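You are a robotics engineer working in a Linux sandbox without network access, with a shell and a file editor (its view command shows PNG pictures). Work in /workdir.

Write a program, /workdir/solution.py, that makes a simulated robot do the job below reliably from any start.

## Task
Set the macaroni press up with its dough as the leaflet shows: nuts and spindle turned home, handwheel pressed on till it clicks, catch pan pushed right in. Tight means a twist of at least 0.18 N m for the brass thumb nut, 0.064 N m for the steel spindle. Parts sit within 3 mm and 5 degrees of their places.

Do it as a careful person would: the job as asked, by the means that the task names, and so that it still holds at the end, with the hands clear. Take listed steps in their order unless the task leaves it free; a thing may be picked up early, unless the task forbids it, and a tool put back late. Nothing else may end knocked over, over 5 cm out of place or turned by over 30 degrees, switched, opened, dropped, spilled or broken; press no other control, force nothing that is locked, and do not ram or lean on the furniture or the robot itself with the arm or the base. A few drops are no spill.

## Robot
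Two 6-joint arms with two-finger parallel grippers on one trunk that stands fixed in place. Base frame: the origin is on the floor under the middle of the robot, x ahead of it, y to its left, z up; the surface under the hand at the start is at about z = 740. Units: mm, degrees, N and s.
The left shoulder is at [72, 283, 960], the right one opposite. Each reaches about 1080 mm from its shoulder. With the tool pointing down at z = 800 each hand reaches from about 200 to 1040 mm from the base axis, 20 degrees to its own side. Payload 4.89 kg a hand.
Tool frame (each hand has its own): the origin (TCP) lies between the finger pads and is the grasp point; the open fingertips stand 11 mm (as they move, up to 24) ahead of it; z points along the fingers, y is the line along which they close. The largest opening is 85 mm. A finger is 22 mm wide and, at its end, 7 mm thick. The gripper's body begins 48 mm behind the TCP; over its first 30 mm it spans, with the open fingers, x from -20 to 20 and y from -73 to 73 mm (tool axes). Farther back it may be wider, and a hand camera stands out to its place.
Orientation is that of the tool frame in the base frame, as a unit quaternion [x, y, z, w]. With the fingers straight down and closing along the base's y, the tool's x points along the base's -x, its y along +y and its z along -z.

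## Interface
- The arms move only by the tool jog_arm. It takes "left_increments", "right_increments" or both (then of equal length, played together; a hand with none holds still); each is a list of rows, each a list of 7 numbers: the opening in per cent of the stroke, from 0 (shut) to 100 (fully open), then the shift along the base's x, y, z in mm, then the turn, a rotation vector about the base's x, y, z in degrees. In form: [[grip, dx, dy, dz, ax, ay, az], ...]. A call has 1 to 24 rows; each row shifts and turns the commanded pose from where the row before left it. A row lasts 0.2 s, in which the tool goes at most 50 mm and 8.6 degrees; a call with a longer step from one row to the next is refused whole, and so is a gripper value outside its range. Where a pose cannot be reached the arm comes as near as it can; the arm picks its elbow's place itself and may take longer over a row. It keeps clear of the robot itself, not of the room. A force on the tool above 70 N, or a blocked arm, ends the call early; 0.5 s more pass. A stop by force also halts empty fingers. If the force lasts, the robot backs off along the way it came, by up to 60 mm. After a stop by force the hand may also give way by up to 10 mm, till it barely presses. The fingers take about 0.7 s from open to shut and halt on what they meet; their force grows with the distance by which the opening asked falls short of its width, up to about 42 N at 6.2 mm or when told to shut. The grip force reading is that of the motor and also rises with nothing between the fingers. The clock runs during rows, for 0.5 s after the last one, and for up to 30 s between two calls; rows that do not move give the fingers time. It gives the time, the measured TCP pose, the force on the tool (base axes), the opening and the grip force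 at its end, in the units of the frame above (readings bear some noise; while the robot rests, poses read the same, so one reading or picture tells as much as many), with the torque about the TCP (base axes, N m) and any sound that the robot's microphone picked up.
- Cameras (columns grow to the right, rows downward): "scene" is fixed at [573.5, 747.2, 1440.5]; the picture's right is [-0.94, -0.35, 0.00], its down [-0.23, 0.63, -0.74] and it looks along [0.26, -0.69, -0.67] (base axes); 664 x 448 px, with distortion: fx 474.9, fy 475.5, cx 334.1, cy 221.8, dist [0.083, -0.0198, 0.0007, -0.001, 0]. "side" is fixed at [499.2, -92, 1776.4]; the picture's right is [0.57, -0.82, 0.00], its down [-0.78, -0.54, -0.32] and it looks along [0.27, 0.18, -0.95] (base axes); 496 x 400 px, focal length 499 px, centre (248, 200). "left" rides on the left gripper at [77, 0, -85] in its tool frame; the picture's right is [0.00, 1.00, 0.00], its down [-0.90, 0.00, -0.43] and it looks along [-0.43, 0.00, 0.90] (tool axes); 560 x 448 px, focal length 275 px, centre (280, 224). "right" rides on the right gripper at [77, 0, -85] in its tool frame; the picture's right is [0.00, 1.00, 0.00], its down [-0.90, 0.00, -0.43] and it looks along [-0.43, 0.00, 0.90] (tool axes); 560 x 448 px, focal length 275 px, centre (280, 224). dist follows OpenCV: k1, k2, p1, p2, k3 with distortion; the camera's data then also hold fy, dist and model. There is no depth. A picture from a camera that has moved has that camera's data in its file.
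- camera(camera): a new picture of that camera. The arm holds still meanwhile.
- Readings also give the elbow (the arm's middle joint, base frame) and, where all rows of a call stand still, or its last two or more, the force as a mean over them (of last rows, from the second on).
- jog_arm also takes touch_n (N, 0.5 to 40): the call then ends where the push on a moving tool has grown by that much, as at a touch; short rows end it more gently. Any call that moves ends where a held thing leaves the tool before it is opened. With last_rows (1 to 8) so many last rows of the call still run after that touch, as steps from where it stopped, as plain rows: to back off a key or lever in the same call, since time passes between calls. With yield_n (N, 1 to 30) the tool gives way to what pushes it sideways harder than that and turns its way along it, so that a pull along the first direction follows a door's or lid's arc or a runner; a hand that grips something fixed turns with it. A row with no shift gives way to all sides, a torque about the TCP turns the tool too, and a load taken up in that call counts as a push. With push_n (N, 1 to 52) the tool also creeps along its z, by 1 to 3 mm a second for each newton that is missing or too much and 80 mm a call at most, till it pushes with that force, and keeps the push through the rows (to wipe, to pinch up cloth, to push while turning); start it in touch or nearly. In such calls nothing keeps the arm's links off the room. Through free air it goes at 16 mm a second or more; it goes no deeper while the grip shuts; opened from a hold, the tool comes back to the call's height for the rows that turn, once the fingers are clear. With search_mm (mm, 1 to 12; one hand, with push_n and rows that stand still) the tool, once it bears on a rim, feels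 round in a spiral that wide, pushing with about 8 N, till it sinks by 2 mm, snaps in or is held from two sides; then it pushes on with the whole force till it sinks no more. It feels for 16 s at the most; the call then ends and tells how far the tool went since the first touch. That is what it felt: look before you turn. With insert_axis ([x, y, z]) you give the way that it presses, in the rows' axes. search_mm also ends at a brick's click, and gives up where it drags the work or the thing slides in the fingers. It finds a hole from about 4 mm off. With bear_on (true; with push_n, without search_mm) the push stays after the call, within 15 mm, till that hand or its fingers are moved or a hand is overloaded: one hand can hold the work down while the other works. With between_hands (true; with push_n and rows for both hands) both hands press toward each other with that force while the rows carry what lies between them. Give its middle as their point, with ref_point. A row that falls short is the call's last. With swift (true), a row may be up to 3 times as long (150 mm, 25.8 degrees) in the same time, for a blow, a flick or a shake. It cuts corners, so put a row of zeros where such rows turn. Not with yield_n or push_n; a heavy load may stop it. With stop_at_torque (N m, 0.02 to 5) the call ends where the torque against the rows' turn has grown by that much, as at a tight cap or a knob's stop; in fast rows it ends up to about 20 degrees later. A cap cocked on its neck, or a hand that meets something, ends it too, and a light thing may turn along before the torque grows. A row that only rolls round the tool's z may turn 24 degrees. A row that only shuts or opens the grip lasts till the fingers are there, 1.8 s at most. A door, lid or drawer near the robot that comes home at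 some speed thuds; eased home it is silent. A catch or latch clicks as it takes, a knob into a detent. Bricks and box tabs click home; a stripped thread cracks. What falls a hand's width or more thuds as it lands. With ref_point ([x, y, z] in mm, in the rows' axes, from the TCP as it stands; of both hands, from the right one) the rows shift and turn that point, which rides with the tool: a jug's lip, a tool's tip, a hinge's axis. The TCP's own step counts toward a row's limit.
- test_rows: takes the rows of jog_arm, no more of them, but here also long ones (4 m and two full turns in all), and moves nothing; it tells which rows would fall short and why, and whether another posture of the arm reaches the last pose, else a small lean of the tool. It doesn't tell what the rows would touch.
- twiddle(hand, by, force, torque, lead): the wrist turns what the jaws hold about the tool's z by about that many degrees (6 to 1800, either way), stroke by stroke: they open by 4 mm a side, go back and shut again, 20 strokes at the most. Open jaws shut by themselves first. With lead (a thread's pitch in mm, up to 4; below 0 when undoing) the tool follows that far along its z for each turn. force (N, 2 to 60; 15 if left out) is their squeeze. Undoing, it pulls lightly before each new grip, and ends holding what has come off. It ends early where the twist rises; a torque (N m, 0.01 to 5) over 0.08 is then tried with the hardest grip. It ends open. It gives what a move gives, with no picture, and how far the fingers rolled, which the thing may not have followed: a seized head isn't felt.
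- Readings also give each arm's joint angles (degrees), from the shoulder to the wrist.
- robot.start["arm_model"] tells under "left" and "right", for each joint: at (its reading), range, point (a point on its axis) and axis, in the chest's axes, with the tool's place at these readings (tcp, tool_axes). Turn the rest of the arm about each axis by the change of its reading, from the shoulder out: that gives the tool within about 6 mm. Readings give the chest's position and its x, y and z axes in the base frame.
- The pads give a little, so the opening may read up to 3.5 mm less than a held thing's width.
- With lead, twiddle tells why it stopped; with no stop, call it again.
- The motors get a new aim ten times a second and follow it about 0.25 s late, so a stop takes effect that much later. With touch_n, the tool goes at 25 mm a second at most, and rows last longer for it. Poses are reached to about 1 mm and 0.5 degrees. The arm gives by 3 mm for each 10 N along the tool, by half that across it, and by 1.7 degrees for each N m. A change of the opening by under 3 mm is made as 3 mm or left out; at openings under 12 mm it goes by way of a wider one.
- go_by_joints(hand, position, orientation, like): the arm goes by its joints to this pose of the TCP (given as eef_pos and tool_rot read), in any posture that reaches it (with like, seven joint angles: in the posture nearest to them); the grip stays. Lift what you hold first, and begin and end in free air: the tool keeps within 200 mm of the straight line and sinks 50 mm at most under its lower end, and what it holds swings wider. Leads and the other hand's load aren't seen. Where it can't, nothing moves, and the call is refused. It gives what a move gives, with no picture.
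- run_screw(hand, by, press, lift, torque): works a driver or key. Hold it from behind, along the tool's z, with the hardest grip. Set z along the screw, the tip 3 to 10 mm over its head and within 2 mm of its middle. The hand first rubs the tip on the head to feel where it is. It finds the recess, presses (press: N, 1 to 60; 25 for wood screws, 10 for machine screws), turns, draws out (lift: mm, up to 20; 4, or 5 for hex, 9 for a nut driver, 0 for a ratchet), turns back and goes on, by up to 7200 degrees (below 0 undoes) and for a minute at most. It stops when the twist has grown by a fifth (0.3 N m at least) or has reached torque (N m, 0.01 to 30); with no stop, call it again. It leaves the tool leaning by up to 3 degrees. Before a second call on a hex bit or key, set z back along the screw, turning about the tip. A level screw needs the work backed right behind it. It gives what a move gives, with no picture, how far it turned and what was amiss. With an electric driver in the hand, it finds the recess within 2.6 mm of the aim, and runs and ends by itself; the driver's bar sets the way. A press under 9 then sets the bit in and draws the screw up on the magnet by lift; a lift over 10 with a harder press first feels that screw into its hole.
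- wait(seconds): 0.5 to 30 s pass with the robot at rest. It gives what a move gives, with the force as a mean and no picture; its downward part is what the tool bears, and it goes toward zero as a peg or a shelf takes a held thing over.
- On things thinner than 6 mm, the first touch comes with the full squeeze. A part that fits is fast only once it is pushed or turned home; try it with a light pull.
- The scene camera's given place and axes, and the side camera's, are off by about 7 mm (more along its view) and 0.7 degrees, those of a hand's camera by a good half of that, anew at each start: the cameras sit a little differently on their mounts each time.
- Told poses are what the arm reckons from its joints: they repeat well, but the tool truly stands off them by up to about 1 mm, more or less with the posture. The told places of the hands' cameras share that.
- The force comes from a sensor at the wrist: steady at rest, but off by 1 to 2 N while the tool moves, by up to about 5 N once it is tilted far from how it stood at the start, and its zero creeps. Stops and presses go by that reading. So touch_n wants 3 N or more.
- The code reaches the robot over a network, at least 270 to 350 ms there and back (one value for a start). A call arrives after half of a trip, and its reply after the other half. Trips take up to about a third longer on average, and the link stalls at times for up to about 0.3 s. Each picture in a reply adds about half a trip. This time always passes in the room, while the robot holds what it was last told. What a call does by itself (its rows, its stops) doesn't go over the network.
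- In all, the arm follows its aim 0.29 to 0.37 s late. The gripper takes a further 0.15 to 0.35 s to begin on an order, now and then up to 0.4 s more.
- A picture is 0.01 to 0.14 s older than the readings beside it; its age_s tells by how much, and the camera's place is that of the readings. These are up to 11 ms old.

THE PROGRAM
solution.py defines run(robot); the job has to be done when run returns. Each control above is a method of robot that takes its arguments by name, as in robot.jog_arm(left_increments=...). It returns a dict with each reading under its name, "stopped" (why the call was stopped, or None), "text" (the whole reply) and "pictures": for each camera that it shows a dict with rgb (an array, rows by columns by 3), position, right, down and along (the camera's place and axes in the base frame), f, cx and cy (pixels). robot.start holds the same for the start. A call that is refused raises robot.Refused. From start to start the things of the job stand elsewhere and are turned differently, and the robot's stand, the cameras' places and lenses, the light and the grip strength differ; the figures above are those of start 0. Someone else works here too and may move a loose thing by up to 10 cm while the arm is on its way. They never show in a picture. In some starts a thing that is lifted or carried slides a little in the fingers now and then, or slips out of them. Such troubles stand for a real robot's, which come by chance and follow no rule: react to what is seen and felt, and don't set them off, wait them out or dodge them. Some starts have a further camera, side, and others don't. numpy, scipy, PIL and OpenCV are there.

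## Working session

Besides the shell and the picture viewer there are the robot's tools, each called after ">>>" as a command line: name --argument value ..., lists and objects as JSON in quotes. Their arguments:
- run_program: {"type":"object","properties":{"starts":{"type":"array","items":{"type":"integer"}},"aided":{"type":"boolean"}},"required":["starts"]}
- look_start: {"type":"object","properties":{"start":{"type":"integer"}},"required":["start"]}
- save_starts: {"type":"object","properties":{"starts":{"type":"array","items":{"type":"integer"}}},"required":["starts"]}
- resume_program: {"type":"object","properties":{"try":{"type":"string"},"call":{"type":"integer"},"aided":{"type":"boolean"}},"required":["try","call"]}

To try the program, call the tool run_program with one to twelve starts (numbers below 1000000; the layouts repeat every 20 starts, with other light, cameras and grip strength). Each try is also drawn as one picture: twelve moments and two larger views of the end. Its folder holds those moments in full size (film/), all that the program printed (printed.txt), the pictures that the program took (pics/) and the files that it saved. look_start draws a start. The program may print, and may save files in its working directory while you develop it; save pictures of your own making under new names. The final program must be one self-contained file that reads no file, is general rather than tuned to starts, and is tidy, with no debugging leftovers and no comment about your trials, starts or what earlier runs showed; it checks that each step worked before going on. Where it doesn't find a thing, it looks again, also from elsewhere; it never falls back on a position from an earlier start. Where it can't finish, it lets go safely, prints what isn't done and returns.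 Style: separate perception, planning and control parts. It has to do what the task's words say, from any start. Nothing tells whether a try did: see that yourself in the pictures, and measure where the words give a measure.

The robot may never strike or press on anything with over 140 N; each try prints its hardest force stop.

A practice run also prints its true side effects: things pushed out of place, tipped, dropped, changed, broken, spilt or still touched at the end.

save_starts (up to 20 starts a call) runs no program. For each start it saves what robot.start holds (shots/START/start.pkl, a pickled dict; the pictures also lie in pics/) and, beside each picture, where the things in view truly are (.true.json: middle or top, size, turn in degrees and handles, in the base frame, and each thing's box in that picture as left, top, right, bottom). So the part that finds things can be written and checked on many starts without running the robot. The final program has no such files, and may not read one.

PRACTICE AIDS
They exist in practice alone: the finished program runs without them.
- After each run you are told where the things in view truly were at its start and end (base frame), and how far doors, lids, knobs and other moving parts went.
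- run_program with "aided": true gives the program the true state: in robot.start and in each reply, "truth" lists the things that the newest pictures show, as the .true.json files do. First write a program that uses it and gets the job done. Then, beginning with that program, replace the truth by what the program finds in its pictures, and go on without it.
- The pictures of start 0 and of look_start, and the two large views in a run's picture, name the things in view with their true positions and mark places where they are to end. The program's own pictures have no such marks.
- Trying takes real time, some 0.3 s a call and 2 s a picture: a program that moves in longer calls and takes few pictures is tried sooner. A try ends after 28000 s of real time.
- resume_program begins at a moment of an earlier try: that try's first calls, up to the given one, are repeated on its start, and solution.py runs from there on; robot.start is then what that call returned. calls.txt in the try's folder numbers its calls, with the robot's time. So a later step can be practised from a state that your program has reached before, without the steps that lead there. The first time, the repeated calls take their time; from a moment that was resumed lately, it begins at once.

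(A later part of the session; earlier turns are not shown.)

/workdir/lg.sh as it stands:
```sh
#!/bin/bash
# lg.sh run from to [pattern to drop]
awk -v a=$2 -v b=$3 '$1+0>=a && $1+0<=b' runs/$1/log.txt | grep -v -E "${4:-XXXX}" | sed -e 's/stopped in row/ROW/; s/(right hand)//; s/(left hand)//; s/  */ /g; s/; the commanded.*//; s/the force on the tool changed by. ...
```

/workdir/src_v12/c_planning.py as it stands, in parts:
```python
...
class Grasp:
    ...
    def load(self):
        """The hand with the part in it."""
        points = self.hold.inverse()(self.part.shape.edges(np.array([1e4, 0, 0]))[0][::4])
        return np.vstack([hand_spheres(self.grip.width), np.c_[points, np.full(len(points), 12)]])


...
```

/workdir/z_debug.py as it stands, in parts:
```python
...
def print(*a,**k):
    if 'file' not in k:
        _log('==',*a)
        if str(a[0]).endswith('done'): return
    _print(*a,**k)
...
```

View /workdir/runs/044_start358/film.png

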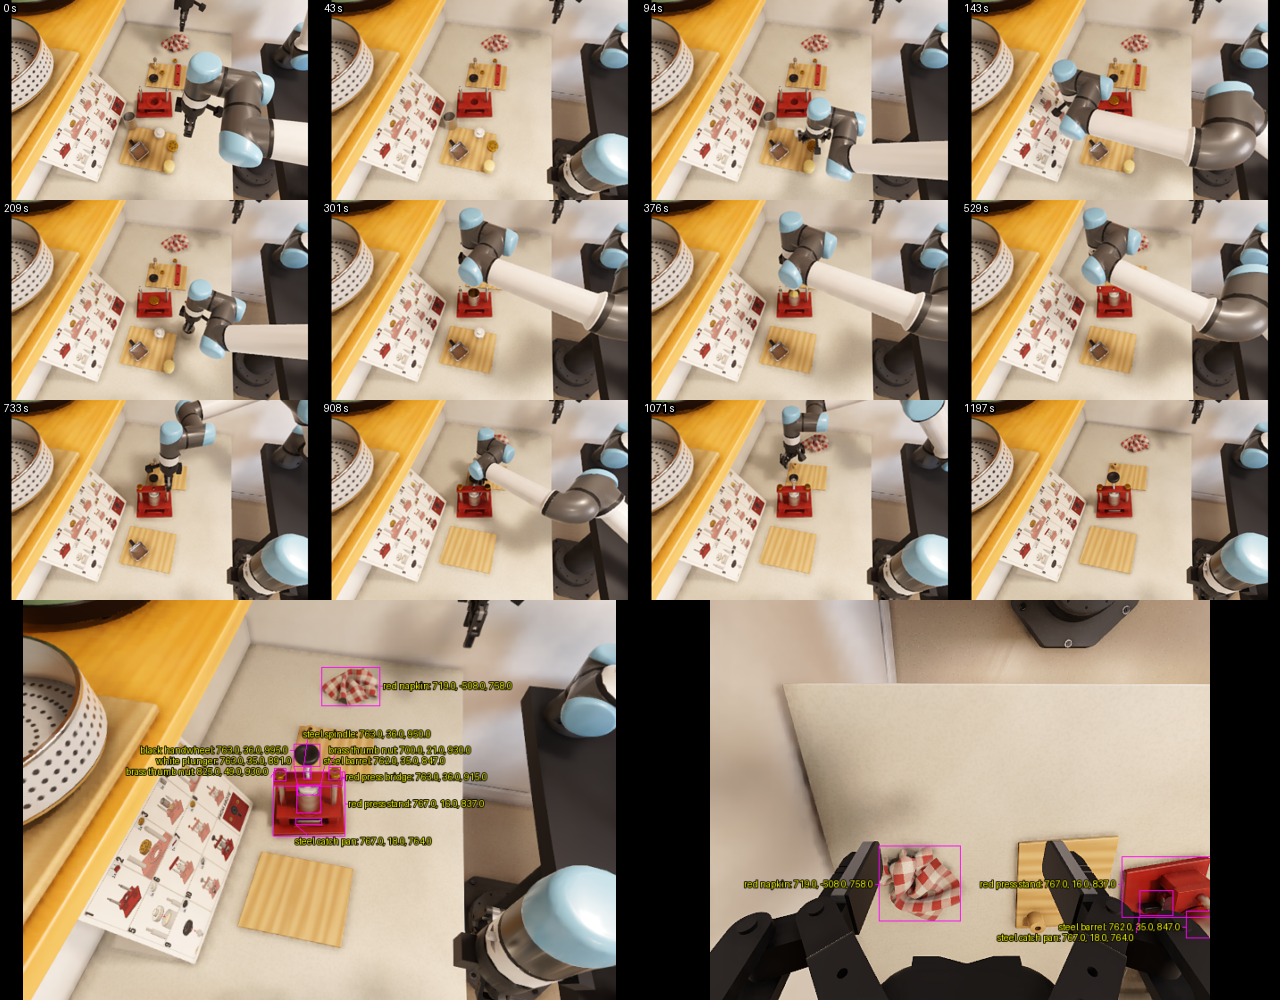

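>>> run_program --starts '[360,361,362,363,364,365,366,367,368,369]'

```text
start 360: the program ran to its end; ended at 1085 s after 420 calls; force stops 0; side effects: none; picture: runs/045_start360/film.png
truly, at the start (base frame, mm): red press stand middle [702.0, 12.0, 837.0], turned -82.0 degrees; brass macaroni die middle [622.0, 345.0, 757.0], turned 104.0 degrees; steel barrel middle [848.0, 215.0, 786.0], turned -46.0 degrees; pasta dough middle [698.0, 353.0, 776.0], turned -169.0 degrees; white plunger middle [612.0, 240.0, 761.0], turned 141.0 degrees; red press bridge middle [640.0, -209.0, 756.0], turned -88.0 degrees; steel catch pan middle [797.0, 312.0, 759.0], turned -90.0 degrees; brass thumb nut middle [729.0, -139.0, 757.0], turned -78.0 degrees; brass thumb nut middle [739.0, -234.0, 757.0], turned -106.0 degrees; steel spindle middle [811.0, -260.0, 792.0], turned -88.0 degrees; black handwheel middle [863.0, -163.0, 757.0], turned 84.0 degrees; fittings board middle [730.0, -207.0, 759.0], turned -88.0 degrees; red napkin middle [719.0, -508.0, 758.0], its own corners [[714.0, -593.0, 741.0], [633.0, -475.0, 741.0], [662.0, -463.0, 741.0], [819.0, -475.0, 741.0]], 29% lying open; dough board middle [740.0, 260.0, 744.0], turned -90.0 degrees; blue t-shirt middle [747.0, 605.0, 784.0], its own corners (two of the hem, then the upper outer ends) [[859.0, 608.0, 743.0], [745.0, 605.0, 741.0], [847.0, 676.0, 741.0], [823.0, 545.0, 741.0]], the middle of its top edge [624.0, 636.0, 743.0], 12% lying open; press leaflet middle [1016.0, 235.0, 873.0], turned -88.0 degrees
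truly, at the end (base frame, mm): red press stand middle [702.0, 12.0, 837.0], turned -82.0 degrees; brass macaroni die middle [722.0, 15.0, 814.0], turned 82.0 degrees; steel barrel middle [722.0, 14.0, 847.0], turned -113.0 degrees; pasta dough middle [724.0, 13.0, 849.0], turned 137.0 degrees; white plunger middle [722.0, 14.0, 891.0], turned 103.0 degrees; red press bridge middle [722.0, 14.0, 915.0], turned -82.0 degrees; steel catch pan middle [705.0, 12.0, 764.0], turned -83.0 degrees; brass thumb nut middle [713.0, 78.0, 930.0], turned -1.0 degrees; brass thumb nut middle [731.0, -49.0, 930.0], turned 21.0 degrees; steel spindle middle [722.0, 14.0, 950.0], turned -104.0 degrees; black handwheel middle [722.0, 14.0, 995.0], turned 135.0 degrees; red napkin middle [719.0, -508.0, 758.0], its own corners [[714.0, -593.0, 741.0], [633.0, -475.0, 741.0], [662.0, -463.0, 741.0], [819.0, -475.0, 741.0]], 29% lying open; blue t-shirt middle [747.0, 605.0, 784.0], its own corners (two of the hem, then the upper outer ends) [[859.0, 608.0, 743.0], [745.0, 605.0, 741.0], [847.0, 676.0, 741.0], [823.0, 545.0, 741.0]], the middle of its top edge [624.0, 636.0, 743.0], 12% lying open

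start 361: the program ran to its end; ended at 1061 s after 413 calls; force stops 0; side effects: none; picture: runs/045_start361/film.png
truly, at the start (base frame, mm): red press stand middle [593.0, -23.0, 837.0], turned -7.0 degrees; brass macaroni die middle [491.0, 165.0, 757.0], turned 83.0 degrees; steel barrel middle [668.0, 176.0, 786.0], turned -95.0 degrees; pasta dough middle [494.0, 260.0, 776.0], turned 179.0 degrees; white plunger middle [586.0, 184.0, 763.0], turned -95.0 degrees; red press bridge middle [501.0, -274.0, 756.0], turned -78.0 degrees; steel catch pan middle [637.0, 291.0, 759.0], turned 49.0 degrees; brass thumb nut middle [551.0, -159.0, 752.0], turned -114.0 degrees; brass thumb nut middle [552.0, -280.0, 757.0], turned 72.0 degrees; steel spindle middle [679.0, -293.0, 792.0], turned -78.0 degrees; black handwheel middle [669.0, -216.0, 762.0], turned 43.0 degrees; dough board middle [588.0, 229.0, 744.0], turned -95.0 degrees; fittings board middle [589.0, -256.0, 759.0], turned -78.0 degrees; blue t-shirt middle [598.0, 554.0, 784.0], its own corners (two of the hem, then the upper outer ends) [[709.0, 558.0, 743.0], [595.0, 555.0, 741.0], [698.0, 625.0, 741.0], [673.0, 495.0, 741.0]], the middle of its top edge [475.0, 586.0, 743.0], 12% lying open; press leaflet middle [849.0, 148.0, 873.0], turned -96.0 degrees
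truly, at the end (base frame, mm): red press stand middle [594.0, -22.0, 837.0], turned -7.0 degrees; brass macaroni die middle [596.0, -2.0, 814.0], turned 105.0 degrees; steel barrel middle [597.0, -3.0, 847.0], turned -102.0 degrees; pasta dough middle [596.0, -2.0, 849.0], turned 156.0 degrees; white plunger middle [596.0, -3.0, 891.0], turned -112.0 degrees; red press bridge middle [596.0, -3.0, 915.0], turned -7.0 degrees; steel catch pan middle [595.0, -20.0, 764.0], turned -8.0 degrees; brass thumb nut middle [660.0, -11.0, 930.0], turned -130.0 degrees; brass thumb nut middle [533.0, 5.0, 930.0], turned -163.0 degrees; steel spindle middle [596.0, -3.0, 950.0], turned -151.0 degrees; black handwheel middle [596.0, -3.0, 995.0], turned 95.0 degrees; blue t-shirt middle [598.0, 554.0, 784.0], its own corners (two of the hem, then the upper outer ends) [[709.0, 558.0, 743.0], [595.0, 555.0, 741.0], [698.0, 625.0, 741.0], [673.0, 495.0, 741.0]], the middle of its top edge [475.0, 586.0, 743.0], 12% lying open; red napkin middle [569.0, -559.0, 758.0], its own corners [[564.0, -644.0, 741.0], [482.0, -525.0, 741.0], [512.0, -513.0, 741.0], [668.0, -526.0, 741.0]], 29% lying open; fittings board middle [589.0, -256.0, 759.0], turned -78.0 degrees; dough board middle [588.0, 229.0, 744.0], turned -95.0 degrees

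start 362: the program ran to its end; ended at 1092 s after 422 calls; force stops 0; side effects: none; picture: runs/045_start362/film.png
truly, at the start (base frame, mm): red press stand middle [683.0, -131.0, 837.0], turned -164.0 degrees; brass macaroni die middle [592.0, 73.0, 757.0], turned -154.0 degrees; steel barrel middle [791.0, 34.0, 786.0], turned -137.0 degrees; pasta dough middle [649.0, 177.0, 776.0], turned -48.0 degrees; white plunger middle [701.0, 64.0, 763.0], turned -86.0 degrees; red press bridge middle [580.0, -352.0, 756.0], turned 87.0 degrees; steel catch pan middle [764.0, 200.0, 759.0], turned -101.0 degrees; brass thumb nut middle [677.0, -273.0, 757.0], turned -127.0 degrees; brass thumb nut middle [667.0, -424.0, 757.0], turned 137.0 degrees; steel spindle middle [759.0, -413.0, 792.0], turned -89.0 degrees; black handwheel middle [777.0, -342.0, 762.0], turned 97.0 degrees; fittings board middle [677.0, -360.0, 759.0], turned -89.0 degrees; dough board middle [696.0, 108.0, 744.0], turned -86.0 degrees; red napkin middle [669.0, -658.0, 758.0], its own corners [[664.0, -743.0, 741.0], [583.0, -625.0, 741.0], [612.0, -613.0, 741.0], [769.0, -625.0, 741.0]], 29% lying open; blue t-shirt middle [697.0, 455.0, 784.0], its own corners (two of the hem, then the upper outer ends) [[809.0, 458.0, 743.0], [695.0, 455.0, 741.0], [797.0, 526.0, 741.0], [773.0, 395.0, 741.0]], the middle of its top edge [574.0, 486.0, 743.0], 12% lying open
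truly, at the end (base frame, mm): red press stand middle [682.0, -131.0, 837.0], turned -164.0 degrees; brass macaroni die middle [688.0, -150.0, 814.0], turned -142.0 degrees; steel barrel middle [688.0, -150.0, 847.0], turned -118.0 degrees; pasta dough middle [688.0, -150.0, 849.0], turned -46.0 degrees; white plunger middle [687.0, -151.0, 891.0], turned -100.0 degrees; red press bridge middle [688.0, -150.0, 915.0], turned -163.0 degrees; steel catch pan middle [683.0, -134.0, 764.0], turned -163.0 degrees; brass thumb nut middle [749.0, -133.0, 930.0], turned -70.0 degrees; brass thumb nut middle [627.0, -169.0, 930.0], turned -117.0 degrees; steel spindle middle [688.0, -150.0, 950.0], turned -128.0 degrees; black handwheel middle [688.0, -150.0, 995.0], turned 86.0 degrees; blue t-shirt middle [697.0, 455.0, 784.0], its own corners (two of the hem, then the upper outer ends) [[809.0, 458.0, 743.0], [695.0, 455.0, 741.0], [797.0, 526.0, 741.0], [773.0, 395.0, 741.0]], the middle of its top edge [574.0, 486.0, 743.0], 12% lying open; fittings board middle [677.0, -360.0, 759.0], turned -89.0 degrees; red napkin middle [669.0, -658.0, 758.0], its own corners [[664.0, -743.0, 741.0], [583.0, -625.0, 741.0], [612.0, -613.0, 741.0], [769.0, -625.0, 741.0]], 29% lying open
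barrel: stopped in row 4 (left hand): the held thing left the tool; the commanded pose is now the measured one

start 363: the program ran to its end; ended at 1359 s after 513 calls; force stops 0; side effects: none; picture: runs/045_start363/film.png
truly, at the start (base frame, mm): red press stand middle [708.0, -25.0, 837.0], turned 31.0 degrees; brass macaroni die middle [567.0, 200.0, 756.0], turned 88.0 degrees; steel barrel middle [775.0, 165.0, 786.0], turned -90.0 degrees; pasta dough middle [610.0, 300.0, 776.0], turned -74.0 degrees; white plunger middle [692.0, 165.0, 763.0], turned -90.0 degrees; red press bridge middle [596.0, -250.0, 756.0], turned 83.0 degrees; steel catch pan middle [763.0, 310.0, 758.0], turned 75.0 degrees; brass thumb nut middle [660.0, -186.0, 757.0], turned 26.0 degrees; brass thumb nut middle [694.0, -342.0, 757.0], turned -87.0 degrees; steel spindle middle [770.0, -315.0, 792.0], turned -90.0 degrees; black handwheel middle [787.0, -252.0, 762.0], turned 105.0 degrees; fittings board middle [690.0, -260.0, 759.0], turned -90.0 degrees; dough board middle [690.0, 210.0, 744.0], turned -90.0 degrees; red napkin middle [669.0, -558.0, 758.0], its own corners [[664.0, -643.0, 741.0], [583.0, -525.0, 741.0], [612.0, -513.0, 741.0], [769.0, -525.0, 741.0]], 29% lying open; press leaflet middle [965.0, 123.0, 873.0], turned -86.0 degrees
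truly, at the end (base frame, mm): red press stand middle [708.0, -25.0, 837.0], turned 31.0 degrees; brass macaroni die middle [698.0, -7.0, 814.0], turned 45.0 degrees; steel barrel middle [699.0, -7.0, 847.0], turned -59.0 degrees; pasta dough middle [697.0, -9.0, 849.0], turned -75.0 degrees; white plunger middle [698.0, -8.0, 891.0], turned -89.0 degrees; red press bridge middle [698.0, -7.0, 915.0], turned -149.0 degrees; steel catch pan middle [707.0, -23.0, 764.0], turned 29.0 degrees; brass thumb nut middle [643.0, -41.0, 930.0], turned -92.0 degrees; brass thumb nut middle [753.0, 25.0, 930.0], turned 11.0 degrees; steel spindle middle [698.0, -7.0, 950.0], turned -110.0 degrees; black handwheel middle [698.0, -7.0, 995.0], turned 79.0 degrees; blue t-shirt middle [697.0, 555.0, 784.0], its own corners (two of the hem, then the upper outer ends) [[809.0, 558.0, 743.0], [695.0, 555.0, 741.0], [797.0, 626.0, 741.0], [773.0, 495.0, 741.0]], the middle of its top edge [574.0, 586.0, 743.0], 12% lying open; red napkin middle [669.0, -558.0, 758.0], its own corners [[664.0, -643.0, 741.0], [583.0, -525.0, 741.0], [612.0, -513.0, 741.0], [769.0, -525.0, 741.0]], 29% lying open; fittings board middle [695.0, -261.0, 759.0], turned -90.0 degrees; dough board middle [690.0, 210.0, 744.0], turned -90.0 degrees
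dough: stopped in row 6 (left hand): the held thing left the tool; the commanded pose is now the measured one
nut: stopped in row 10 (right hand): the held thing left the tool; the commanded pose is now the measured one

start 364: the program ran to its end; ended at 1152 s after 450 calls; force stops 0; side effects: none; picture: runs/045_start364/film.png
truly, at the start (base frame, mm): red press stand middle [653.0, 44.0, 837.0], turned -97.0 degrees; brass macaroni die middle [610.0, 215.0, 757.0], turned -90.0 degrees; steel barrel middle [798.0, 233.0, 786.0], turned 90.0 degrees; pasta dough middle [655.0, 413.0, 764.0], turned -7.0 degrees; white plunger middle [692.0, 215.0, 763.0], turned -90.0 degrees; red press bridge middle [562.0, -217.0, 755.0], turned 138.0 degrees; steel catch pan middle [790.0, 372.0, 756.0], turned 180.0 degrees; brass thumb nut middle [697.0, -165.0, 757.0], turned 37.0 degrees; brass thumb nut middle [680.0, -280.0, 757.0], turned 21.0 degrees; steel spindle middle [770.0, -265.0, 792.0], turned -90.0 degrees; black handwheel middle [780.0, -117.0, 762.0], turned -173.0 degrees; dough board middle [690.0, 260.0, 744.0], turned -90.0 degrees; fittings board middle [690.0, -210.0, 759.0], turned -90.0 degrees; blue t-shirt middle [698.0, 604.0, 784.0], its own corners (two of the hem, then the upper outer ends) [[809.0, 608.0, 743.0], [695.0, 605.0, 741.0], [798.0, 675.0, 741.0], [773.0, 545.0, 741.0]], the middle of its top edge [575.0, 636.0, 743.0], 12% lying open; press leaflet middle [969.0, 229.0, 873.0], turned -86.0 degrees
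truly, at the end (base frame, mm): red press stand middle [652.0, 44.0, 837.0], turned -97.0 degrees; brass macaroni die middle [672.0, 42.0, 814.0], turned -97.0 degrees; steel barrel middle [672.0, 41.0, 847.0], turned 8.0 degrees; pasta dough middle [674.0, 39.0, 849.0], turned -62.0 degrees; white plunger middle [672.0, 41.0, 891.0], turned -112.0 degrees; red press bridge middle [673.0, 41.0, 915.0], turned -97.0 degrees; steel catch pan middle [655.0, 44.0, 764.0], turned -97.0 degrees; brass thumb nut middle [665.0, -22.0, 930.0], turned 133.0 degrees; brass thumb nut middle [680.0, 105.0, 930.0], turned 150.0 degrees; steel spindle middle [673.0, 41.0, 950.0], turned -119.0 degrees; black handwheel middle [673.0, 41.0, 995.0], turned -165.0 degrees; red napkin middle [669.0, -509.0, 758.0], its own corners [[664.0, -594.0, 741.0], [582.0, -475.0, 741.0], [612.0, -463.0, 741.0], [768.0, -476.0, 741.0]], 29% lying open; blue t-shirt middle [698.0, 604.0, 784.0], its own corners (two of the hem, then the upper outer ends) [[809.0, 608.0, 743.0], [695.0, 605.0, 741.0], [798.0, 675.0, 741.0], [773.0, 545.0, 741.0]], the middle of its top edge [575.0, 636.0, 743.0], 12% lying open; dough board middle [690.0, 260.0, 744.0], turned -90.0 degrees; fittings board middle [690.0, -210.0, 759.0], turned -90.0 degrees
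dough: it gives way in the fingers
plunger: it was moved

start 365: the program ran to its end; ended at 1259 s after 497 calls; force stops 0; side effects: none; picture: runs/045_start365/film.png
truly, at the start (base frame, mm): red press stand middle [678.0, 22.0, 837.0], turned 173.0 degrees; brass macaroni die middle [510.0, 188.0, 755.0], turned -119.0 degrees; steel barrel middle [744.0, 217.0, 786.0], turned 134.0 degrees; pasta dough middle [541.0, 414.0, 764.0], turned 2.0 degrees; white plunger middle [638.0, 214.0, 763.0], turned -90.0 degrees; red press bridge middle [536.0, -168.0, 756.0], turned -79.0 degrees; steel catch pan middle [673.0, 363.0, 757.0], turned -103.0 degrees; brass thumb nut middle [631.0, -141.0, 757.0], turned -176.0 degrees; brass thumb nut middle [599.0, -296.0, 757.0], turned -27.0 degrees; steel spindle middle [718.0, -279.0, 792.0], turned -94.0 degrees; black handwheel middle [763.0, -171.0, 762.0], turned -63.0 degrees; fittings board middle [641.0, -219.0, 759.0], turned -94.0 degrees; dough board middle [636.0, 259.0, 744.0], turned -90.0 degrees; blue t-shirt middle [648.0, 604.0, 784.0], its own corners (two of the hem, then the upper outer ends) [[759.0, 608.0, 743.0], [645.0, 605.0, 741.0], [748.0, 675.0, 741.0], [723.0, 545.0, 741.0]], the middle of its top edge [525.0, 636.0, 743.0], 12% lying open; press leaflet middle [919.0, 244.0, 873.0], turned -87.0 degrees; red napkin middle [619.0, -509.0, 758.0], its own corners [[614.0, -594.0, 741.0], [532.0, -475.0, 741.0], [562.0, -463.0, 741.0], [718.0, -476.0, 741.0]], 29% lying open
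truly, at the end (base frame, mm): red press stand middle [678.0, 22.0, 837.0], turned 173.0 degrees; brass macaroni die middle [676.0, 2.0, 814.0], turned 170.0 degrees; steel barrel middle [676.0, 2.0, 847.0], turned 123.0 degrees; pasta dough middle [676.0, 2.0, 849.0], turned -37.0 degrees; white plunger middle [675.0, 1.0, 891.0], turned -113.0 degrees; red press bridge middle [675.0, 2.0, 915.0], turned -7.0 degrees; steel catch pan middle [678.0, 20.0, 764.0], turned 175.0 degrees; brass thumb nut middle [739.0, -6.0, 930.0], turned -79.0 degrees; brass thumb nut middle [612.0, 10.0, 930.0], turned 108.0 degrees; steel spindle middle [675.0, 2.0, 950.0], turned -152.0 degrees; black handwheel middle [675.0, 2.0, 995.0], turned -46.0 degrees; red napkin middle [619.0, -509.0, 758.0], its own corners [[614.0, -594.0, 741.0], [532.0, -475.0, 741.0], [562.0, -463.0, 741.0], [718.0, -476.0, 741.0]], 29% lying open; blue t-shirt middle [648.0, 604.0, 784.0], its own corners (two of the hem, then the upper outer ends) [[759.0, 608.0, 743.0], [645.0, 605.0, 741.0], [748.0, 675.0, 741.0], [723.0, 545.0, 741.0]], the middle of its top edge [525.0, 636.0, 743.0], 12% lying open; dough board middle [636.0, 258.0, 744.0], turned -90.0 degrees; fittings board middle [641.0, -219.0, 759.0], turned -94.0 degrees
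nut: stopped in row 5 (right hand): the held thing left the tool; the commanded pose is now the measured one
nut: the fingers missed it
handwheel: stopped in row 13 (right hand): the held thing left the tool; the commanded pose is now the measured one

start 366: the program ran to its end; ended at 1213 s after 450 calls; force stops 0; side effects: none; picture: runs/045_start366/film.png
truly, at the start (base frame, mm): red press stand middle [638.0, -129.0, 837.0], turned 177.0 degrees; brass macaroni die middle [521.0, 73.0, 757.0], turned 28.0 degrees; steel barrel middle [756.0, 32.0, 784.0], turned 26.0 degrees; pasta dough middle [522.0, 266.0, 764.0], turned -154.0 degrees; white plunger middle [636.0, 35.0, 763.0], turned -75.0 degrees; red press bridge middle [548.0, -369.0, 756.0], turned -82.0 degrees; steel catch pan middle [744.0, 207.0, 759.0], turned 3.0 degrees; brass thumb nut middle [631.0, -276.0, 757.0], turned -16.0 degrees; brass thumb nut middle [627.0, -399.0, 757.0], turned -82.0 degrees; steel spindle middle [723.0, -401.0, 792.0], turned -82.0 degrees; black handwheel middle [736.0, -326.0, 762.0], turned 145.0 degrees; fittings board middle [637.0, -357.0, 759.0], turned -82.0 degrees; dough board middle [640.0, 110.0, 744.0], turned -90.0 degrees; red napkin middle [619.0, -658.0, 758.0], its own corners [[614.0, -743.0, 741.0], [533.0, -625.0, 741.0], [562.0, -613.0, 741.0], [719.0, -625.0, 741.0]], 29% lying open; blue t-shirt middle [647.0, 455.0, 784.0], its own corners (two of the hem, then the upper outer ends) [[759.0, 458.0, 743.0], [645.0, 455.0, 741.0], [747.0, 526.0, 741.0], [723.0, 395.0, 741.0]], the middle of its top edge [524.0, 486.0, 743.0], 12% lying open; press leaflet middle [916.0, 84.0, 873.0], turned -89.0 degrees
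truly, at the end (base frame, mm): red press stand middle [638.0, -129.0, 837.0], turned 177.0 degrees; brass macaroni die middle [637.0, -149.0, 814.0], turned 31.0 degrees; steel barrel middle [637.0, -150.0, 847.0], turned 21.0 degrees; pasta dough middle [638.0, -148.0, 849.0], turned -174.0 degrees; white plunger middle [636.0, -149.0, 891.0], turned -89.0 degrees; red press bridge middle [636.0, -149.0, 915.0], turned -3.0 degrees; steel catch pan middle [638.0, -131.0, 764.0], turned 178.0 degrees; brass thumb nut middle [701.0, -152.0, 930.0], turned 39.0 degrees; brass thumb nut middle [573.0, -146.0, 930.0], turned 51.0 degrees; steel spindle middle [636.0, -149.0, 950.0], turned -146.0 degrees; black handwheel middle [636.0, -149.0, 995.0], turned 129.0 degrees; blue t-shirt middle [647.0, 455.0, 784.0], its own corners (two of the hem, then the upper outer ends) [[759.0, 458.0, 743.0], [645.0, 455.0, 741.0], [747.0, 526.0, 741.0], [723.0, 395.0, 741.0]], the middle of its top edge [524.0, 486.0, 743.0], 12% lying open; fittings board middle [637.0, -357.0, 759.0], turned -82.0 degrees; red napkin middle [619.0, -658.0, 758.0], its own corners [[614.0, -743.0, 741.0], [533.0, -625.0, 741.0], [562.0, -613.0, 741.0], [719.0, -625.0, 741.0]], 29% lying open

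start 367: the program ran to its end; ended at 1118 s after 428 calls; force stops 0; side effects: none; picture: runs/045_start367/film.png
truly, at the start (base frame, mm): red press stand middle [597.0, -29.0, 837.0], turned -149.0 degrees; brass macaroni die middle [522.0, 177.0, 756.0], turned -124.0 degrees; steel barrel middle [730.0, 165.0, 786.0], turned -93.0 degrees; pasta dough middle [507.0, 311.0, 771.0], turned 2.0 degrees; white plunger middle [595.0, 261.0, 763.0], turned -93.0 degrees; red press bridge middle [544.0, -262.0, 756.0], turned -90.0 degrees; steel catch pan middle [690.0, 268.0, 759.0], turned -93.0 degrees; brass thumb nut middle [650.0, -263.0, 757.0], turned 178.0 degrees; brass thumb nut middle [603.0, -308.0, 757.0], turned -174.0 degrees; steel spindle middle [713.0, -317.0, 792.0], turned -90.0 degrees; black handwheel middle [732.0, -226.0, 762.0], turned 151.0 degrees; dough board middle [647.0, 215.0, 744.0], turned -93.0 degrees; fittings board middle [634.0, -262.0, 759.0], turned -90.0 degrees; press leaflet middle [912.0, 142.0, 873.0], turned -86.0 degrees; red napkin middle [619.0, -559.0, 758.0], its own corners [[614.0, -644.0, 741.0], [532.0, -525.0, 741.0], [562.0, -513.0, 741.0], [718.0, -526.0, 741.0]], 29% lying open; blue t-shirt middle [648.0, 554.0, 784.0], its own corners (two of the hem, then the upper outer ends) [[759.0, 558.0, 743.0], [645.0, 555.0, 741.0], [748.0, 625.0, 741.0], [723.0, 495.0, 741.0]], the middle of its top edge [525.0, 586.0, 743.0], 12% lying open
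truly, at the end (base frame, mm): red press stand middle [597.0, -29.0, 837.0], turned -150.0 degrees; brass macaroni die middle [607.0, -46.0, 814.0], turned -145.0 degrees; steel barrel middle [607.0, -46.0, 847.0], turned -63.0 degrees; pasta dough middle [608.0, -46.0, 849.0], turned 18.0 degrees; white plunger middle [607.0, -46.0, 891.0], turned -98.0 degrees; red press bridge middle [607.0, -46.0, 915.0], turned -150.0 degrees; steel catch pan middle [599.0, -31.0, 764.0], turned -150.0 degrees; brass thumb nut middle [552.0, -78.0, 930.0], turned -39.0 degrees; brass thumb nut middle [662.0, -14.0, 930.0], turned -44.0 degrees; steel spindle middle [607.0, -46.0, 950.0], turned -111.0 degrees; black handwheel middle [607.0, -46.0, 995.0], turned 151.0 degrees; blue t-shirt middle [648.0, 554.0, 784.0], its own corners (two of the hem, then the upper outer ends) [[759.0, 558.0, 743.0], [645.0, 555.0, 741.0], [748.0, 625.0, 741.0], [723.0, 495.0, 741.0]], the middle of its top edge [525.0, 586.0, 743.0], 12% lying open; red napkin middle [619.0, -559.0, 758.0], its own corners [[614.0, -644.0, 741.0], [532.0, -525.0, 741.0], [562.0, -513.0, 741.0], [718.0, -526.0, 741.0]], 29% lying open; fittings board middle [634.0, -262.0, 759.0], turned -90.0 degrees; dough board middle [647.0, 215.0, 744.0], turned -93.0 degrees

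start 368: the program ran to its end; ended at 1070 s after 400 calls; force stops 0; side effects: none; picture: runs/045_start368/film.png
truly, at the start (base frame, mm): red press stand middle [702.0, 19.0, 837.0], turned 95.0 degrees; brass macaroni die middle [561.0, 186.0, 757.0], turned 73.0 degrees; steel barrel middle [740.0, 199.0, 786.0], turned 77.0 degrees; pasta dough middle [526.0, 294.0, 776.0], turned -47.0 degrees; white plunger middle [664.0, 183.0, 763.0], turned -87.0 degrees; red press bridge middle [550.0, -210.0, 756.0], turned -90.0 degrees; steel catch pan middle [680.0, 360.0, 759.0], turned 173.0 degrees; brass thumb nut middle [630.0, -132.0, 757.0], turned -10.0 degrees; brass thumb nut middle [631.0, -338.0, 748.0], turned 57.0 degrees; steel spindle middle [720.0, -265.0, 792.0], turned -90.0 degrees; black handwheel middle [704.0, -195.0, 762.0], turned 29.0 degrees; fittings board middle [640.0, -210.0, 759.0], turned -90.0 degrees; dough board middle [640.0, 260.0, 744.0], turned -90.0 degrees; sauce ramekin middle [738.0, -263.0, 1450.0], turned -90.0 degrees
truly, at the end (base frame, mm): red press stand middle [701.0, 19.0, 837.0], turned 95.0 degrees; brass macaroni die middle [681.0, 17.0, 814.0], turned 63.0 degrees; steel barrel middle [681.0, 17.0, 847.0], turned 9.0 degrees; pasta dough middle [680.0, 17.0, 849.0], turned -146.0 degrees; white plunger middle [681.0, 16.0, 891.0], turned -96.0 degrees; red press bridge middle [681.0, 17.0, 915.0], turned 95.0 degrees; steel catch pan middle [698.0, 20.0, 764.0], turned 95.0 degrees; brass thumb nut middle [687.0, -46.0, 930.0], turned 81.0 degrees; brass thumb nut middle [676.0, 81.0, 930.0], turned 148.0 degrees; steel spindle middle [681.0, 17.0, 950.0], turned -106.0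 degrees; black handwheel middle [681.0, 17.0, 995.0], turned 78.0 degrees; red napkin middle [619.0, -509.0, 758.0], its own corners [[614.0, -594.0, 741.0], [532.0, -475.0, 741.0], [562.0, -463.0, 741.0], [718.0, -476.0, 741.0]], 29% lying open; blue t-shirt middle [648.0, 604.0, 784.0], its own corners (two of the hem, then the upper outer ends) [[759.0, 608.0, 743.0], [645.0, 605.0, 741.0], [748.0, 675.0, 741.0], [723.0, 545.0, 741.0]], the middle of its top edge [525.0, 636.0, 743.0], 12% lying open; dough board middle [640.0, 260.0, 744.0], turned -90.0 degrees; fittings board middle [640.0, -210.0, 759.0], turned -90.0 degrees
pan: the fingers met something

start 369: the program ran to its end; ended at 1186 s after 459 calls; force stops 0; side effects: none; picture: runs/045_start369/film.png
truly, at the start (base frame, mm): red press stand middle [640.0, 25.0, 837.0], turned -90.0 degrees; brass macaroni die middle [551.0, 278.0, 757.0], turned 141.0 degrees; steel barrel middle [754.0, 173.0, 783.0], turned -163.0 degrees; pasta dough middle [560.0, 412.0, 764.0], turned 155.0 degrees; white plunger middle [642.0, 215.0, 763.0], turned -90.0 degrees; red press bridge middle [521.0, -180.0, 756.0], turned 126.0 degrees; steel catch pan middle [723.0, 330.0, 759.0], turned -73.0 degrees; brass thumb nut middle [692.0, -222.0, 757.0], turned -152.0 degrees; brass thumb nut middle [628.0, -303.0, 757.0], turned 0.0 degrees; steel spindle middle [723.0, -273.0, 792.0], turned -87.0 degrees; black handwheel middle [772.0, -154.0, 758.0], turned 32.0 degrees; fittings board middle [640.0, -222.0, 759.0], turned -87.0 degrees; dough board middle [640.0, 260.0, 744.0], turned -90.0 degrees; red napkin middle [619.0, -509.0, 758.0], its own corners [[614.0, -594.0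, 741.0], [532.0, -475.0, 741.0], [562.0, -463.0, 741.0], [718.0, -476.0, 741.0]], 29% lying open
truly, at the end (base frame, mm): red press stand middle [640.0, 25.0, 837.0], turned -90.0 degrees; brass macaroni die middle [659.0, 25.0, 814.0], turned 96.0 degrees; steel barrel middle [659.0, 24.0, 847.0], turned 122.0 degrees; pasta dough middle [661.0, 26.0, 849.0], turned -40.0 degrees; white plunger middle [660.0, 24.0, 891.0], turned -135.0 degrees; red press bridge middle [660.0, 25.0, 915.0], turned -90.0 degrees; steel catch pan middle [643.0, 24.0, 764.0], turned -90.0 degrees; brass thumb nut middle [660.0, -39.0, 930.0], turned 26.0 degrees; brass thumb nut middle [660.0, 89.0, 930.0], turned 118.0 degrees; steel spindle middle [660.0, 25.0, 950.0], turned -109.0 degrees; black handwheel middle [660.0, 25.0, 995.0], turned 37.0 degrees; red napkin middle [619.0, -509.0, 758.0], its own corners [[614.0, -594.0, 741.0], [532.0, -475.0, 741.0], [562.0, -463.0, 741.0], [718.0, -476.0, 741.0]], 29% lying open; blue t-shirt middle [648.0, 604.0, 784.0], its own corners (two of the hem, then the upper outer ends) [[759.0, 608.0, 743.0], [645.0, 605.0, 741.0], [748.0, 675.0, 741.0], [723.0, 545.0, 741.0]], the middle of its top edge [525.0, 636.0, 743.0], 12% lying open; dough board middle [640.0, 260.0, 744.0], turned -90.0 degrees; fittings board middle [640.0, -222.0, 759.0], turned -87.0 degrees
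```

```bash
cd /workdir; grep -c SHORT runs/045_*/log.txt | tr '\n' ' '; echo; grep "dough offset" runs/045_*/log.txt | cut -c6-110; grep -n "def dough_offset" -A16 src/b_perception.py; sed -n '/^DOUGH\b/,/^PLUNGER/p;/^BARREL\b/,/^DOUGH/p' src/a_geometry.py; ls runs/045_start364; grep -n "DOUGH_SEAT\|BARREL_SEAT" src/a_geometry.py
```

```text
runs/045_start360/log.txt:0 runs/045_start361/log.txt:0 runs/045_start362/log.txt:0 runs/045_start363/log.txt:0 runs/045_start364/log.txt:0 runs/045_start365/log.txt:0 runs/045_start366/log.txt:0 runs/045_start367/log.txt:0 runs/045_start368/log.txt:0 runs/045_start369/log.txt:0 
045_start360/log.txt: 231.1  dough offset [ 1.2 -1.2] |1.7| barrel [-0.4 -0.4] [] [] []
045_start361/log.txt: 227.1  dough offset [-0.   0.4] |0.4| barrel [1.1 0.3] [] [] []
045_start362/log.txt: 348.2  dough offset [0.3 1.2] |1.2| barrel [0.3 0.9] [] [] []
045_start363/log.txt: 430.2  dough offset [-2.  -1.4] |2.5| barrel [-0.2 -0.2] [] [] []
045_start363/log.txt: 452.3  dough offset [-1.4 -0.8] |1.6| barrel [1.1 0.9] [] [] []
045_start364/log.txt: 329.4  dough offset [ 0.8 -1.4] |1.6| barrel [-0.2 -0. ] [] [] []
045_start365/log.txt: 348.7  dough offset [0.1 0.2] |0.2| barrel [ 0.8 -0.1] [] [] []
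045_start366/log.txt: 359.6  dough offset [1.7 3. ] |3.5| barrel [1.  0.4] [] [] []
045_start366/log.txt: 381.7  dough offset [1.4 1. ] |1.7| barrel [ 0.2 -1.4] [] [] []
045_start367/log.txt: 353.2  dough offset [0.3 0. ] |0.3| barrel [-0.3 -0.1] [] [] []
045_start368/log.txt: 314.1  dough offset [-1.8 -0.4] |1.8| barrel [-0.5 -0.6] [] [] []
045_start369/log.txt: 353.8  dough offset [1.7 2.9] |3.4| barrel [-0.7  1. ] [] [] []
045_start369/log.txt: 375.9  dough offset [0.9 1.5] |1.7| barrel [-1.4 -0.4] [] [] []
443:def dough_offset(view, home):
444-    """How far, and to which side, the dough in the barrel stands off its place."""
445-    guesses = [home.shifted(by) for by in lattice([-2, 0, 2], [-2, 0, 2], [0])]
446-    pose = best_fit([view], Shape(1).circle(23.1, 52.6), guesses, six([2, 2, 0.3], 0.05), (2, 2, 1.5, 1.5))[0]
447-    return (pose.p - home.p) * [1, 1, 0]
448-
449-
450-def pan_between_rails(views, stand, covers):
451-    """The pan's pose in the stand's frame; None if it does not lie in its track."""
452-    guesses = [stand @ PAN_HOME.pose.shifted([0, -way, 0]) for way in range(0, 72, 6)]
453-    seen = on_press(views, PAN, guesses, six([2, 4, 1], [1, 1, 3]), covers)
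454-    pose = seen and stand.inverse() @ seen.pose
455-    return pose if seen and abs(pose.p[0]) < 4 and abs(pose.yaw) < 7 and pose.tilt < 6 else None
BARREL = Part(
    "barrel", Shape(2).round(29.7, (1, 75.3), rims=(0, 1)).circle(26.8, 75.3), height=75, reversible=True,
    patches=[("shade", ring(17, 75))], rests=UPRIGHT + tipped(10), fallen=tipped(90),
    grip=Grip((0, 0, 60), 60, 10), other_grips=[Grip((0, 0, 37), 60, 10)])
DOUGH = Part(
DOUGH = Part(
    "dough", dough_shape(), height=55, reversible=True,
    patches=[("dough", np.r_[ring(16, 9, 5), ring(16, 46, 5)])],
    rests=UPRIGHT + tipped(15) + turned(180, 15, turn([90, 0, 0])),
    grip=Grip((0, 0, 41), 47, 8), other_grips=[Grip((0, 0, 27.5), 48, 8)])
PLUNGER = Part(
calls.txt
film
film.png
log.txt
pics
pics.pkl
printed.txt
solution.py
446:BARREL_SEAT, DOUGH_SEAT = Seat(BARREL, Pose([0, 0, 70]), 12), Seat(DOUGH, Pose([0, 0, 82]), 63, 34)
449:    BARREL_SEAT,
450:    DOUGH_SEAT,
```

```bash
cd /workdir && ./lg.sh 045_start364 250 420 | grep -v "look #" | cut -c1-170 | sed -n '/held dough/,/dough centred/p' | tail -42
```

```text
 306.6 held dough 0.51 [0. 0. 0. 0. 0. 0.] at [670.6 41.3 975.1] t0 []
 306.6 stand [671.3 40.7 739.8] y-97 t0.0 moved 0.3 [] 0.72
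 310.3 jog l n7 p[671.1 41.4 948.8] roll30 w42.5/44 ff2.5 F[-0.1 0.2 -1.1] Mz0.01 
 310.3 held dough 0.53 [0. 0. 0. 0. 0. 0.] at [671.2 41. 922.5] t0 []
 310.3 stand [671.4 40.8 739.9] y-97 t0.0 moved 0.1 [] 0.74
 313.1 jog l n3 p[671.5 40.7 946.9] roll31 w42.5/44 ff2.7 F[-0.4 0.6 -1. ] Mz-0.01 
 317.9 jog l n19 {'touch_n': 3} p[671.5 40.4 910.9] roll30 w42.5/44 ff3.3 F[-0.3 0.8 -1.3] Mz0.0 
 319.3 jog l n2 p[671.5 40.4 910.9] roll30 w42.5/44 ff2.4 F[-0.3 0.3 -1.1] Mz0.0 
 319.3 lowered dough [ 0.3 -0.5 0.7] []
 320.9 jog l n1 p[671.5 40.5 911. ] roll30 w61.6/61 ff0.1 F[-0.4 0.7 0. ] Mz0.01 
 323.1 jog l n6 p[671.5 40.2 936.3] roll30 w61.6/61 ff0.1 F[-0.5 0.4 -0.3] Mz-0.01 
 325.1 jog l n5 p[671.1 41. 921.5] roll30 w85.3/85 ff0.0 F[-0.3 0.1 -0.1] Mz0.02 
 325.1 stand [671.4 40.7 739.8] y-97 t0.0 moved 0.1 [] 0.75
 325.1 seat check dough 0 []
 325.1 == dough: done
 329.4 jog l n10 p[708.7 -6.3 952.4] roll28 w85.3/85 ff0.1 F[-0.5 0.1 -0.4] Mz-0.01 
 329.4 stand [671.4 40.4 739.4] y-97 t0.0 moved 0.2 [] 0.76
 329.4 dough offset [ 0.8 -1.4] |1.6| barrel [-0.2 -0. ] [] [] []
 329.4 == dough centred: done
```

```bash
cd /workdir && python - <<'E'
import json,glob
f=glob.glob('shots/4/pics/*side.true.json')+glob.glob('shots/4/pics/*scene.true.json')
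j=json.load(open(f[0])); j=j if isinstance(j,list) else j.get('things',j)
print([t for t in j if 'dough' in t['name']][0])
E
ls runs | sed 's/_start.*//' | uniq -c | tail -16 | tr '\n' ' '; ls runs/045_start364/pics | head -3; sed -n 425,457p src/a_geometry.py
```

```text
{'name': 'pasta dough', 'centre': [655.0, 413.0, 764.0], 'size': [48.0, 48.0, 55.0], 'yaw': -7.0, 'tilt': 87, 'foot_top_z': [735.0, 793.0], 'box': [174, 327, 200, 356]}
     10 030       4 031      10 032      10 033       8 034       8 035       6 036      10 037      10 038      10 039       4 040      10 041       1 042       1 043      10 044      10 045 000_left.json
000_left.png
000_right.json
    mouth: float = 0  # where the part would meet a rim if it were out of line
    rest: float = 0  # to where it is lowered
    thread: Thread = None

    @property
    def fast(self):
        """Whether the part is screwed or clicked on, so that it is felt or heard to be home."""
        return self.thread is not None or self.part is HANDWHEEL

    @property
    def hover(self):
        """How far over its rest the part is lined up."""
        return self.mouth - self.rest + 10

    @property
    def leeway(self):
        """How far over its rest a part may stop that has gone in."""
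        return max(2.5, 1.5 + (self.mouth - self.rest) / 3)


NUT_THREAD, SPINDLE_THREAD = Thread(1.25, 0.26, 0.12, 3), Thread(4, 0.11, 0.07, 1.5)
BARREL_SEAT, DOUGH_SEAT = Seat(BARREL, Pose([0, 0, 70]), 12), Seat(DOUGH, Pose([0, 0, 82]), 63, 34)
SEATS = [  # in the leaflet's order
    Seat(DIE, Pose([0, 0, 66]), 4),
    BARREL_SEAT,
    DOUGH_SEAT,
    Seat(PLUNGER, Pose([0, 0, 137]), 8),
    Seat(BRIDGE, Pose([0, 0, 168]), 27),
    Seat(NUT, Pose([POST, 0, 182]), 13, 7, NUT_THREAD),
    Seat(NUT, Pose([-POST, 0, 182]), 13, 7, NUT_THREAD),
    Seat(SPINDLE, Pose([0, 0, 166.5]), 15.5, 13.5, SPINDLE_THREAD),
    Seat(HANDWHEEL, Pose([0, 0, 242]), 11, 2)]
PAN_HOME = Seat(PAN, Pose([0, 0, 14]))
```

```bash
cd /workdir && for r in 045_start368:"met something" 044_start355:"missed it" 045_start365:"missed it"; do echo "--- $r"; grep -v "look #" runs/${r%%:*}/log.txt | grep -B9 -A12 "${r##*:}" | grep -v "jog . n[0-9]* *p.*w8[45]" | cut -c1-175; done
```

```text
--- 045_start368:met something
 954.5  stand [681.6  18.  739.2] y95 t0.0 moved 1.5 [] 0.74
 954.5  on press pan 0.67 [732.1  23.1 753.5] y95 t0.9
 954.5  pan on stand [  0.6 -50.8  14.4] y-0 t0.9 []
 954.5  plan_pan_push 2.49 [757.1  49.5 783.9] y95 t140.0
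 954.5  plan_pan_push 0.55 [769.8   4.7 785.9] y-96 t144.5
 969.5   jog r n1  p[ 429.9 -420.3 1039.9] roll-21 w0.0/0 ff32.9 F[-0.3  0.4  0.1] Mz0.01  
 977.2   jog r n28  p[829.3  10.  820.4] roll-82 w0.0/0 ff32.9 F[ 0.5 -1.6  0.5] Mz-0.01  
 980.7   jog r n12 {'touch_n': 5.0} p[830.1   9.8 789.1] roll-82 w0.0/0 ff33.3 F[ 0.6 -1.6  0.7] Mz0.0 stopped in row 12 (right hand): the force on the tool changed by as much
 980.7 == pan: the fingers met something
 982.1   jog r n2  p[830.1   9.9 789.2] roll-82 w0.0/0 ff33.2 F[ 0.6 -1.5  0.9] Mz0.0  
 983.8   jog r n1  p[829.9   9.9 789.6] roll-83 w12.0/12 ff0.0 F[-0.6 -1.4  2.1] Mz0.02  
 986.8   jog r n10 {'touch_n': 6} p[840.9  -4.  812.9] roll-84 w12.0/12 ff0.2 F[ 0.4 -1.5  0.3] Mz-0.01  
 988.2   jog r n2  p[840.9  -3.9 813.1] roll-84 w12.0/12 ff0.0 F[ 0.4 -1.3  0.1] Mz-0.01  
1003.6  stand [681.3  16.3 739.8] y95 t0.0 moved 1.7 [] 0.80
1003.6  on press pan 0.75 [731.8  21.5 755.1] y95 t0.5
1003.6  pan on stand [  0.4 -50.8  15.3] y-0 t0.5 []
1003.6  plan_pan_push 2.17 [756.6  48.2 784.5] y95 t140.0
1003.6  plan_pan_push 0.52 [769.5   3.4 786.5] y-96 t144.5
1013.4   jog r n1  p[ 741.    23.5 1029.2] roll146 w0.0/0 ff34.6 F[-0.6  0.6  0.7] Mz0.01  
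--- 044_start355:missed it
 530.6 == nut: done
 539.8  recognise nut [53, 54] 0.83 ev106 t0 [ 669.1 -200.3  757.1] []
 539.8  grasp 0.08 grip (0, 0, 11) lean 0 spare 20 [ 669.1 -200.3  777. ] y-165 t180.0
 545.8   jog r n14  p[ 668.9 -199.6  826.7] roll-7 w48.4/48 ff0.0 F[0.  0.3 0.7] Mz0.01  
 550.0   jog r n13 {'touch_n': 5.0} p[ 668.4 -201.8  777.4] roll-7 w48.4/48 ff0.1 F[0.4 0.3 0.6] Mz0.01  
 551.4   jog r n2  p[ 668.4 -201.6  777.5] roll-7 w48.4/48 ff0.0 F[0.5 0.2 0.5] Mz0.01  
 553.3   jog r n1  p[ 668.4 -201.6  777.5] roll-7 w0.0/0 ff32.5 F[0.  0.3 0.7] Mz0.0  
 553.3 == nut: the fingers missed it
 554.7   jog r n2  p[ 668.4 -201.6  777.5] roll-7 w0.0/0 ff33.3 F[0.1 0.6 1. ] Mz0.01  
 556.3   jog r n1  p[ 668.4 -201.6  777.5] roll-7 w12.0/12 ff0.0 F[0.2 0.4 0.8] Mz0.01  
 559.5   jog r n11 {'touch_n': 6} p[ 668.4 -201.7  807.4] roll-7 w12.0/12 ff0.0 F[0.3 0.2 0. ] Mz-0.01  
 560.8   jog r n2  p[ 668.5 -201.7  807.5] roll-7 w12.0/12 ff0.0 F[0.4 0.5 0.2] Mz-0.01  
 568.1  recognise nut [56, 57] 0.82 ev91 t0 [ 602.7 -244.6  757.1] []
 577.4  recognise nut [58, 59] 0.79 ev98 t0 [ 603.  -244.5  757.1] []
 577.4  grasp 0.08 grip (0, 0, 11) lean 0 spare 20 [ 603.  -244.5  776.9] y-171 t180.0
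 583.3   jog r n11  p[ 603.  -244.7  826.6] roll-5 w48.4/48 ff0.1 F[0.3 0.4 0.6] Mz0.01  
--- 045_start365:missed it
 495.5  seat check nut inf []
 505.5  recognise nut [62, 63] 0.84 ev109 t0 [ 599.6 -295.8  757. ] []
 505.5  grasp 0.08 grip (0, 0, 11) lean 0 spare 20 [ 599.6 -295.8  776.8] y-180 t180.0
 511.7   jog r n12  p[ 599.5 -295.7  826.1] roll-1 w48.0/48 ff0.1 F[-0.8 -0.7  0.8] Mz0.03  
 515.8   jog r n13 {'touch_n': 5.0} p[ 599.3 -295.7  776.9] roll-1 w48.0/48 ff0.1 F[0.3 0.1 0. ] Mz0.02  
 517.2   jog r n2  p[ 599.3 -295.7  777. ] roll-1 w48.0/48 ff0.1 F[ 0.5  0.1 -0.2] Mz0.03  
 519.0   jog r n1  p[ 599.3 -295.7  777. ] roll-1 w0.0/0 ff20.9 F[0.3 0.4 0.2] Mz0.02  
 519.0 == nut: the fingers missed it
 520.5   jog r n2  p[ 599.3 -295.7  777. ] roll-1 w0.0/0 ff20.7 F[ 0.2  0.3 -0.3] Mz0.02  
 522.1   jog r n1  p[ 599.3 -295.7  777. ] roll-1 w12.0/12 ff0.0 F[0.2 0.  0.1] Mz0.02  
 525.3   jog r n11 {'touch_n': 6} p[ 599.  -295.7  806.6] roll-1 w12.0/12 ff0.1 F[-0.2  0.  -0.3] Mz0.02  
 526.7   jog r n2  p[ 599.  -295.7  806.6] roll-1 w12.0/12 ff0.0 F[-0.4 -0.4  0. ] Mz0.02  
 536.1  search nut [65, 66, 67] ['0.86 [ 677.7 -276.6  749.1] y0 t2.6', '0.86 [ 631.1 -141.3  750.2] y0 t0.6', '0.00 [ 598.  -296.1  746.2] y0 t3.8']
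 536.1  search spindle [65, 66, 67] ['0.76 [ 721.4 -279.6  749.1] y25 t2.3', '0.46 [ 632.5 -491.   752.4] y26 t3.0', '0.44 [ 589.7 -513.7  739.4] y13 t0.3']
 536.1  search handwheel [65, 66, 67] ['0.90 [ 767.7 -169.2  748.2] y-136 t12.0']
 536.1  search pan [65, 66, 67] ['0.27 [ 736.  -221.8  747.8] y166 t8.6', '0.26 [ 738.7 -113.6  753.2] y10 t2.8', '0.26 [ 709.7 -165.8  737.7] y84 t6.6']
```

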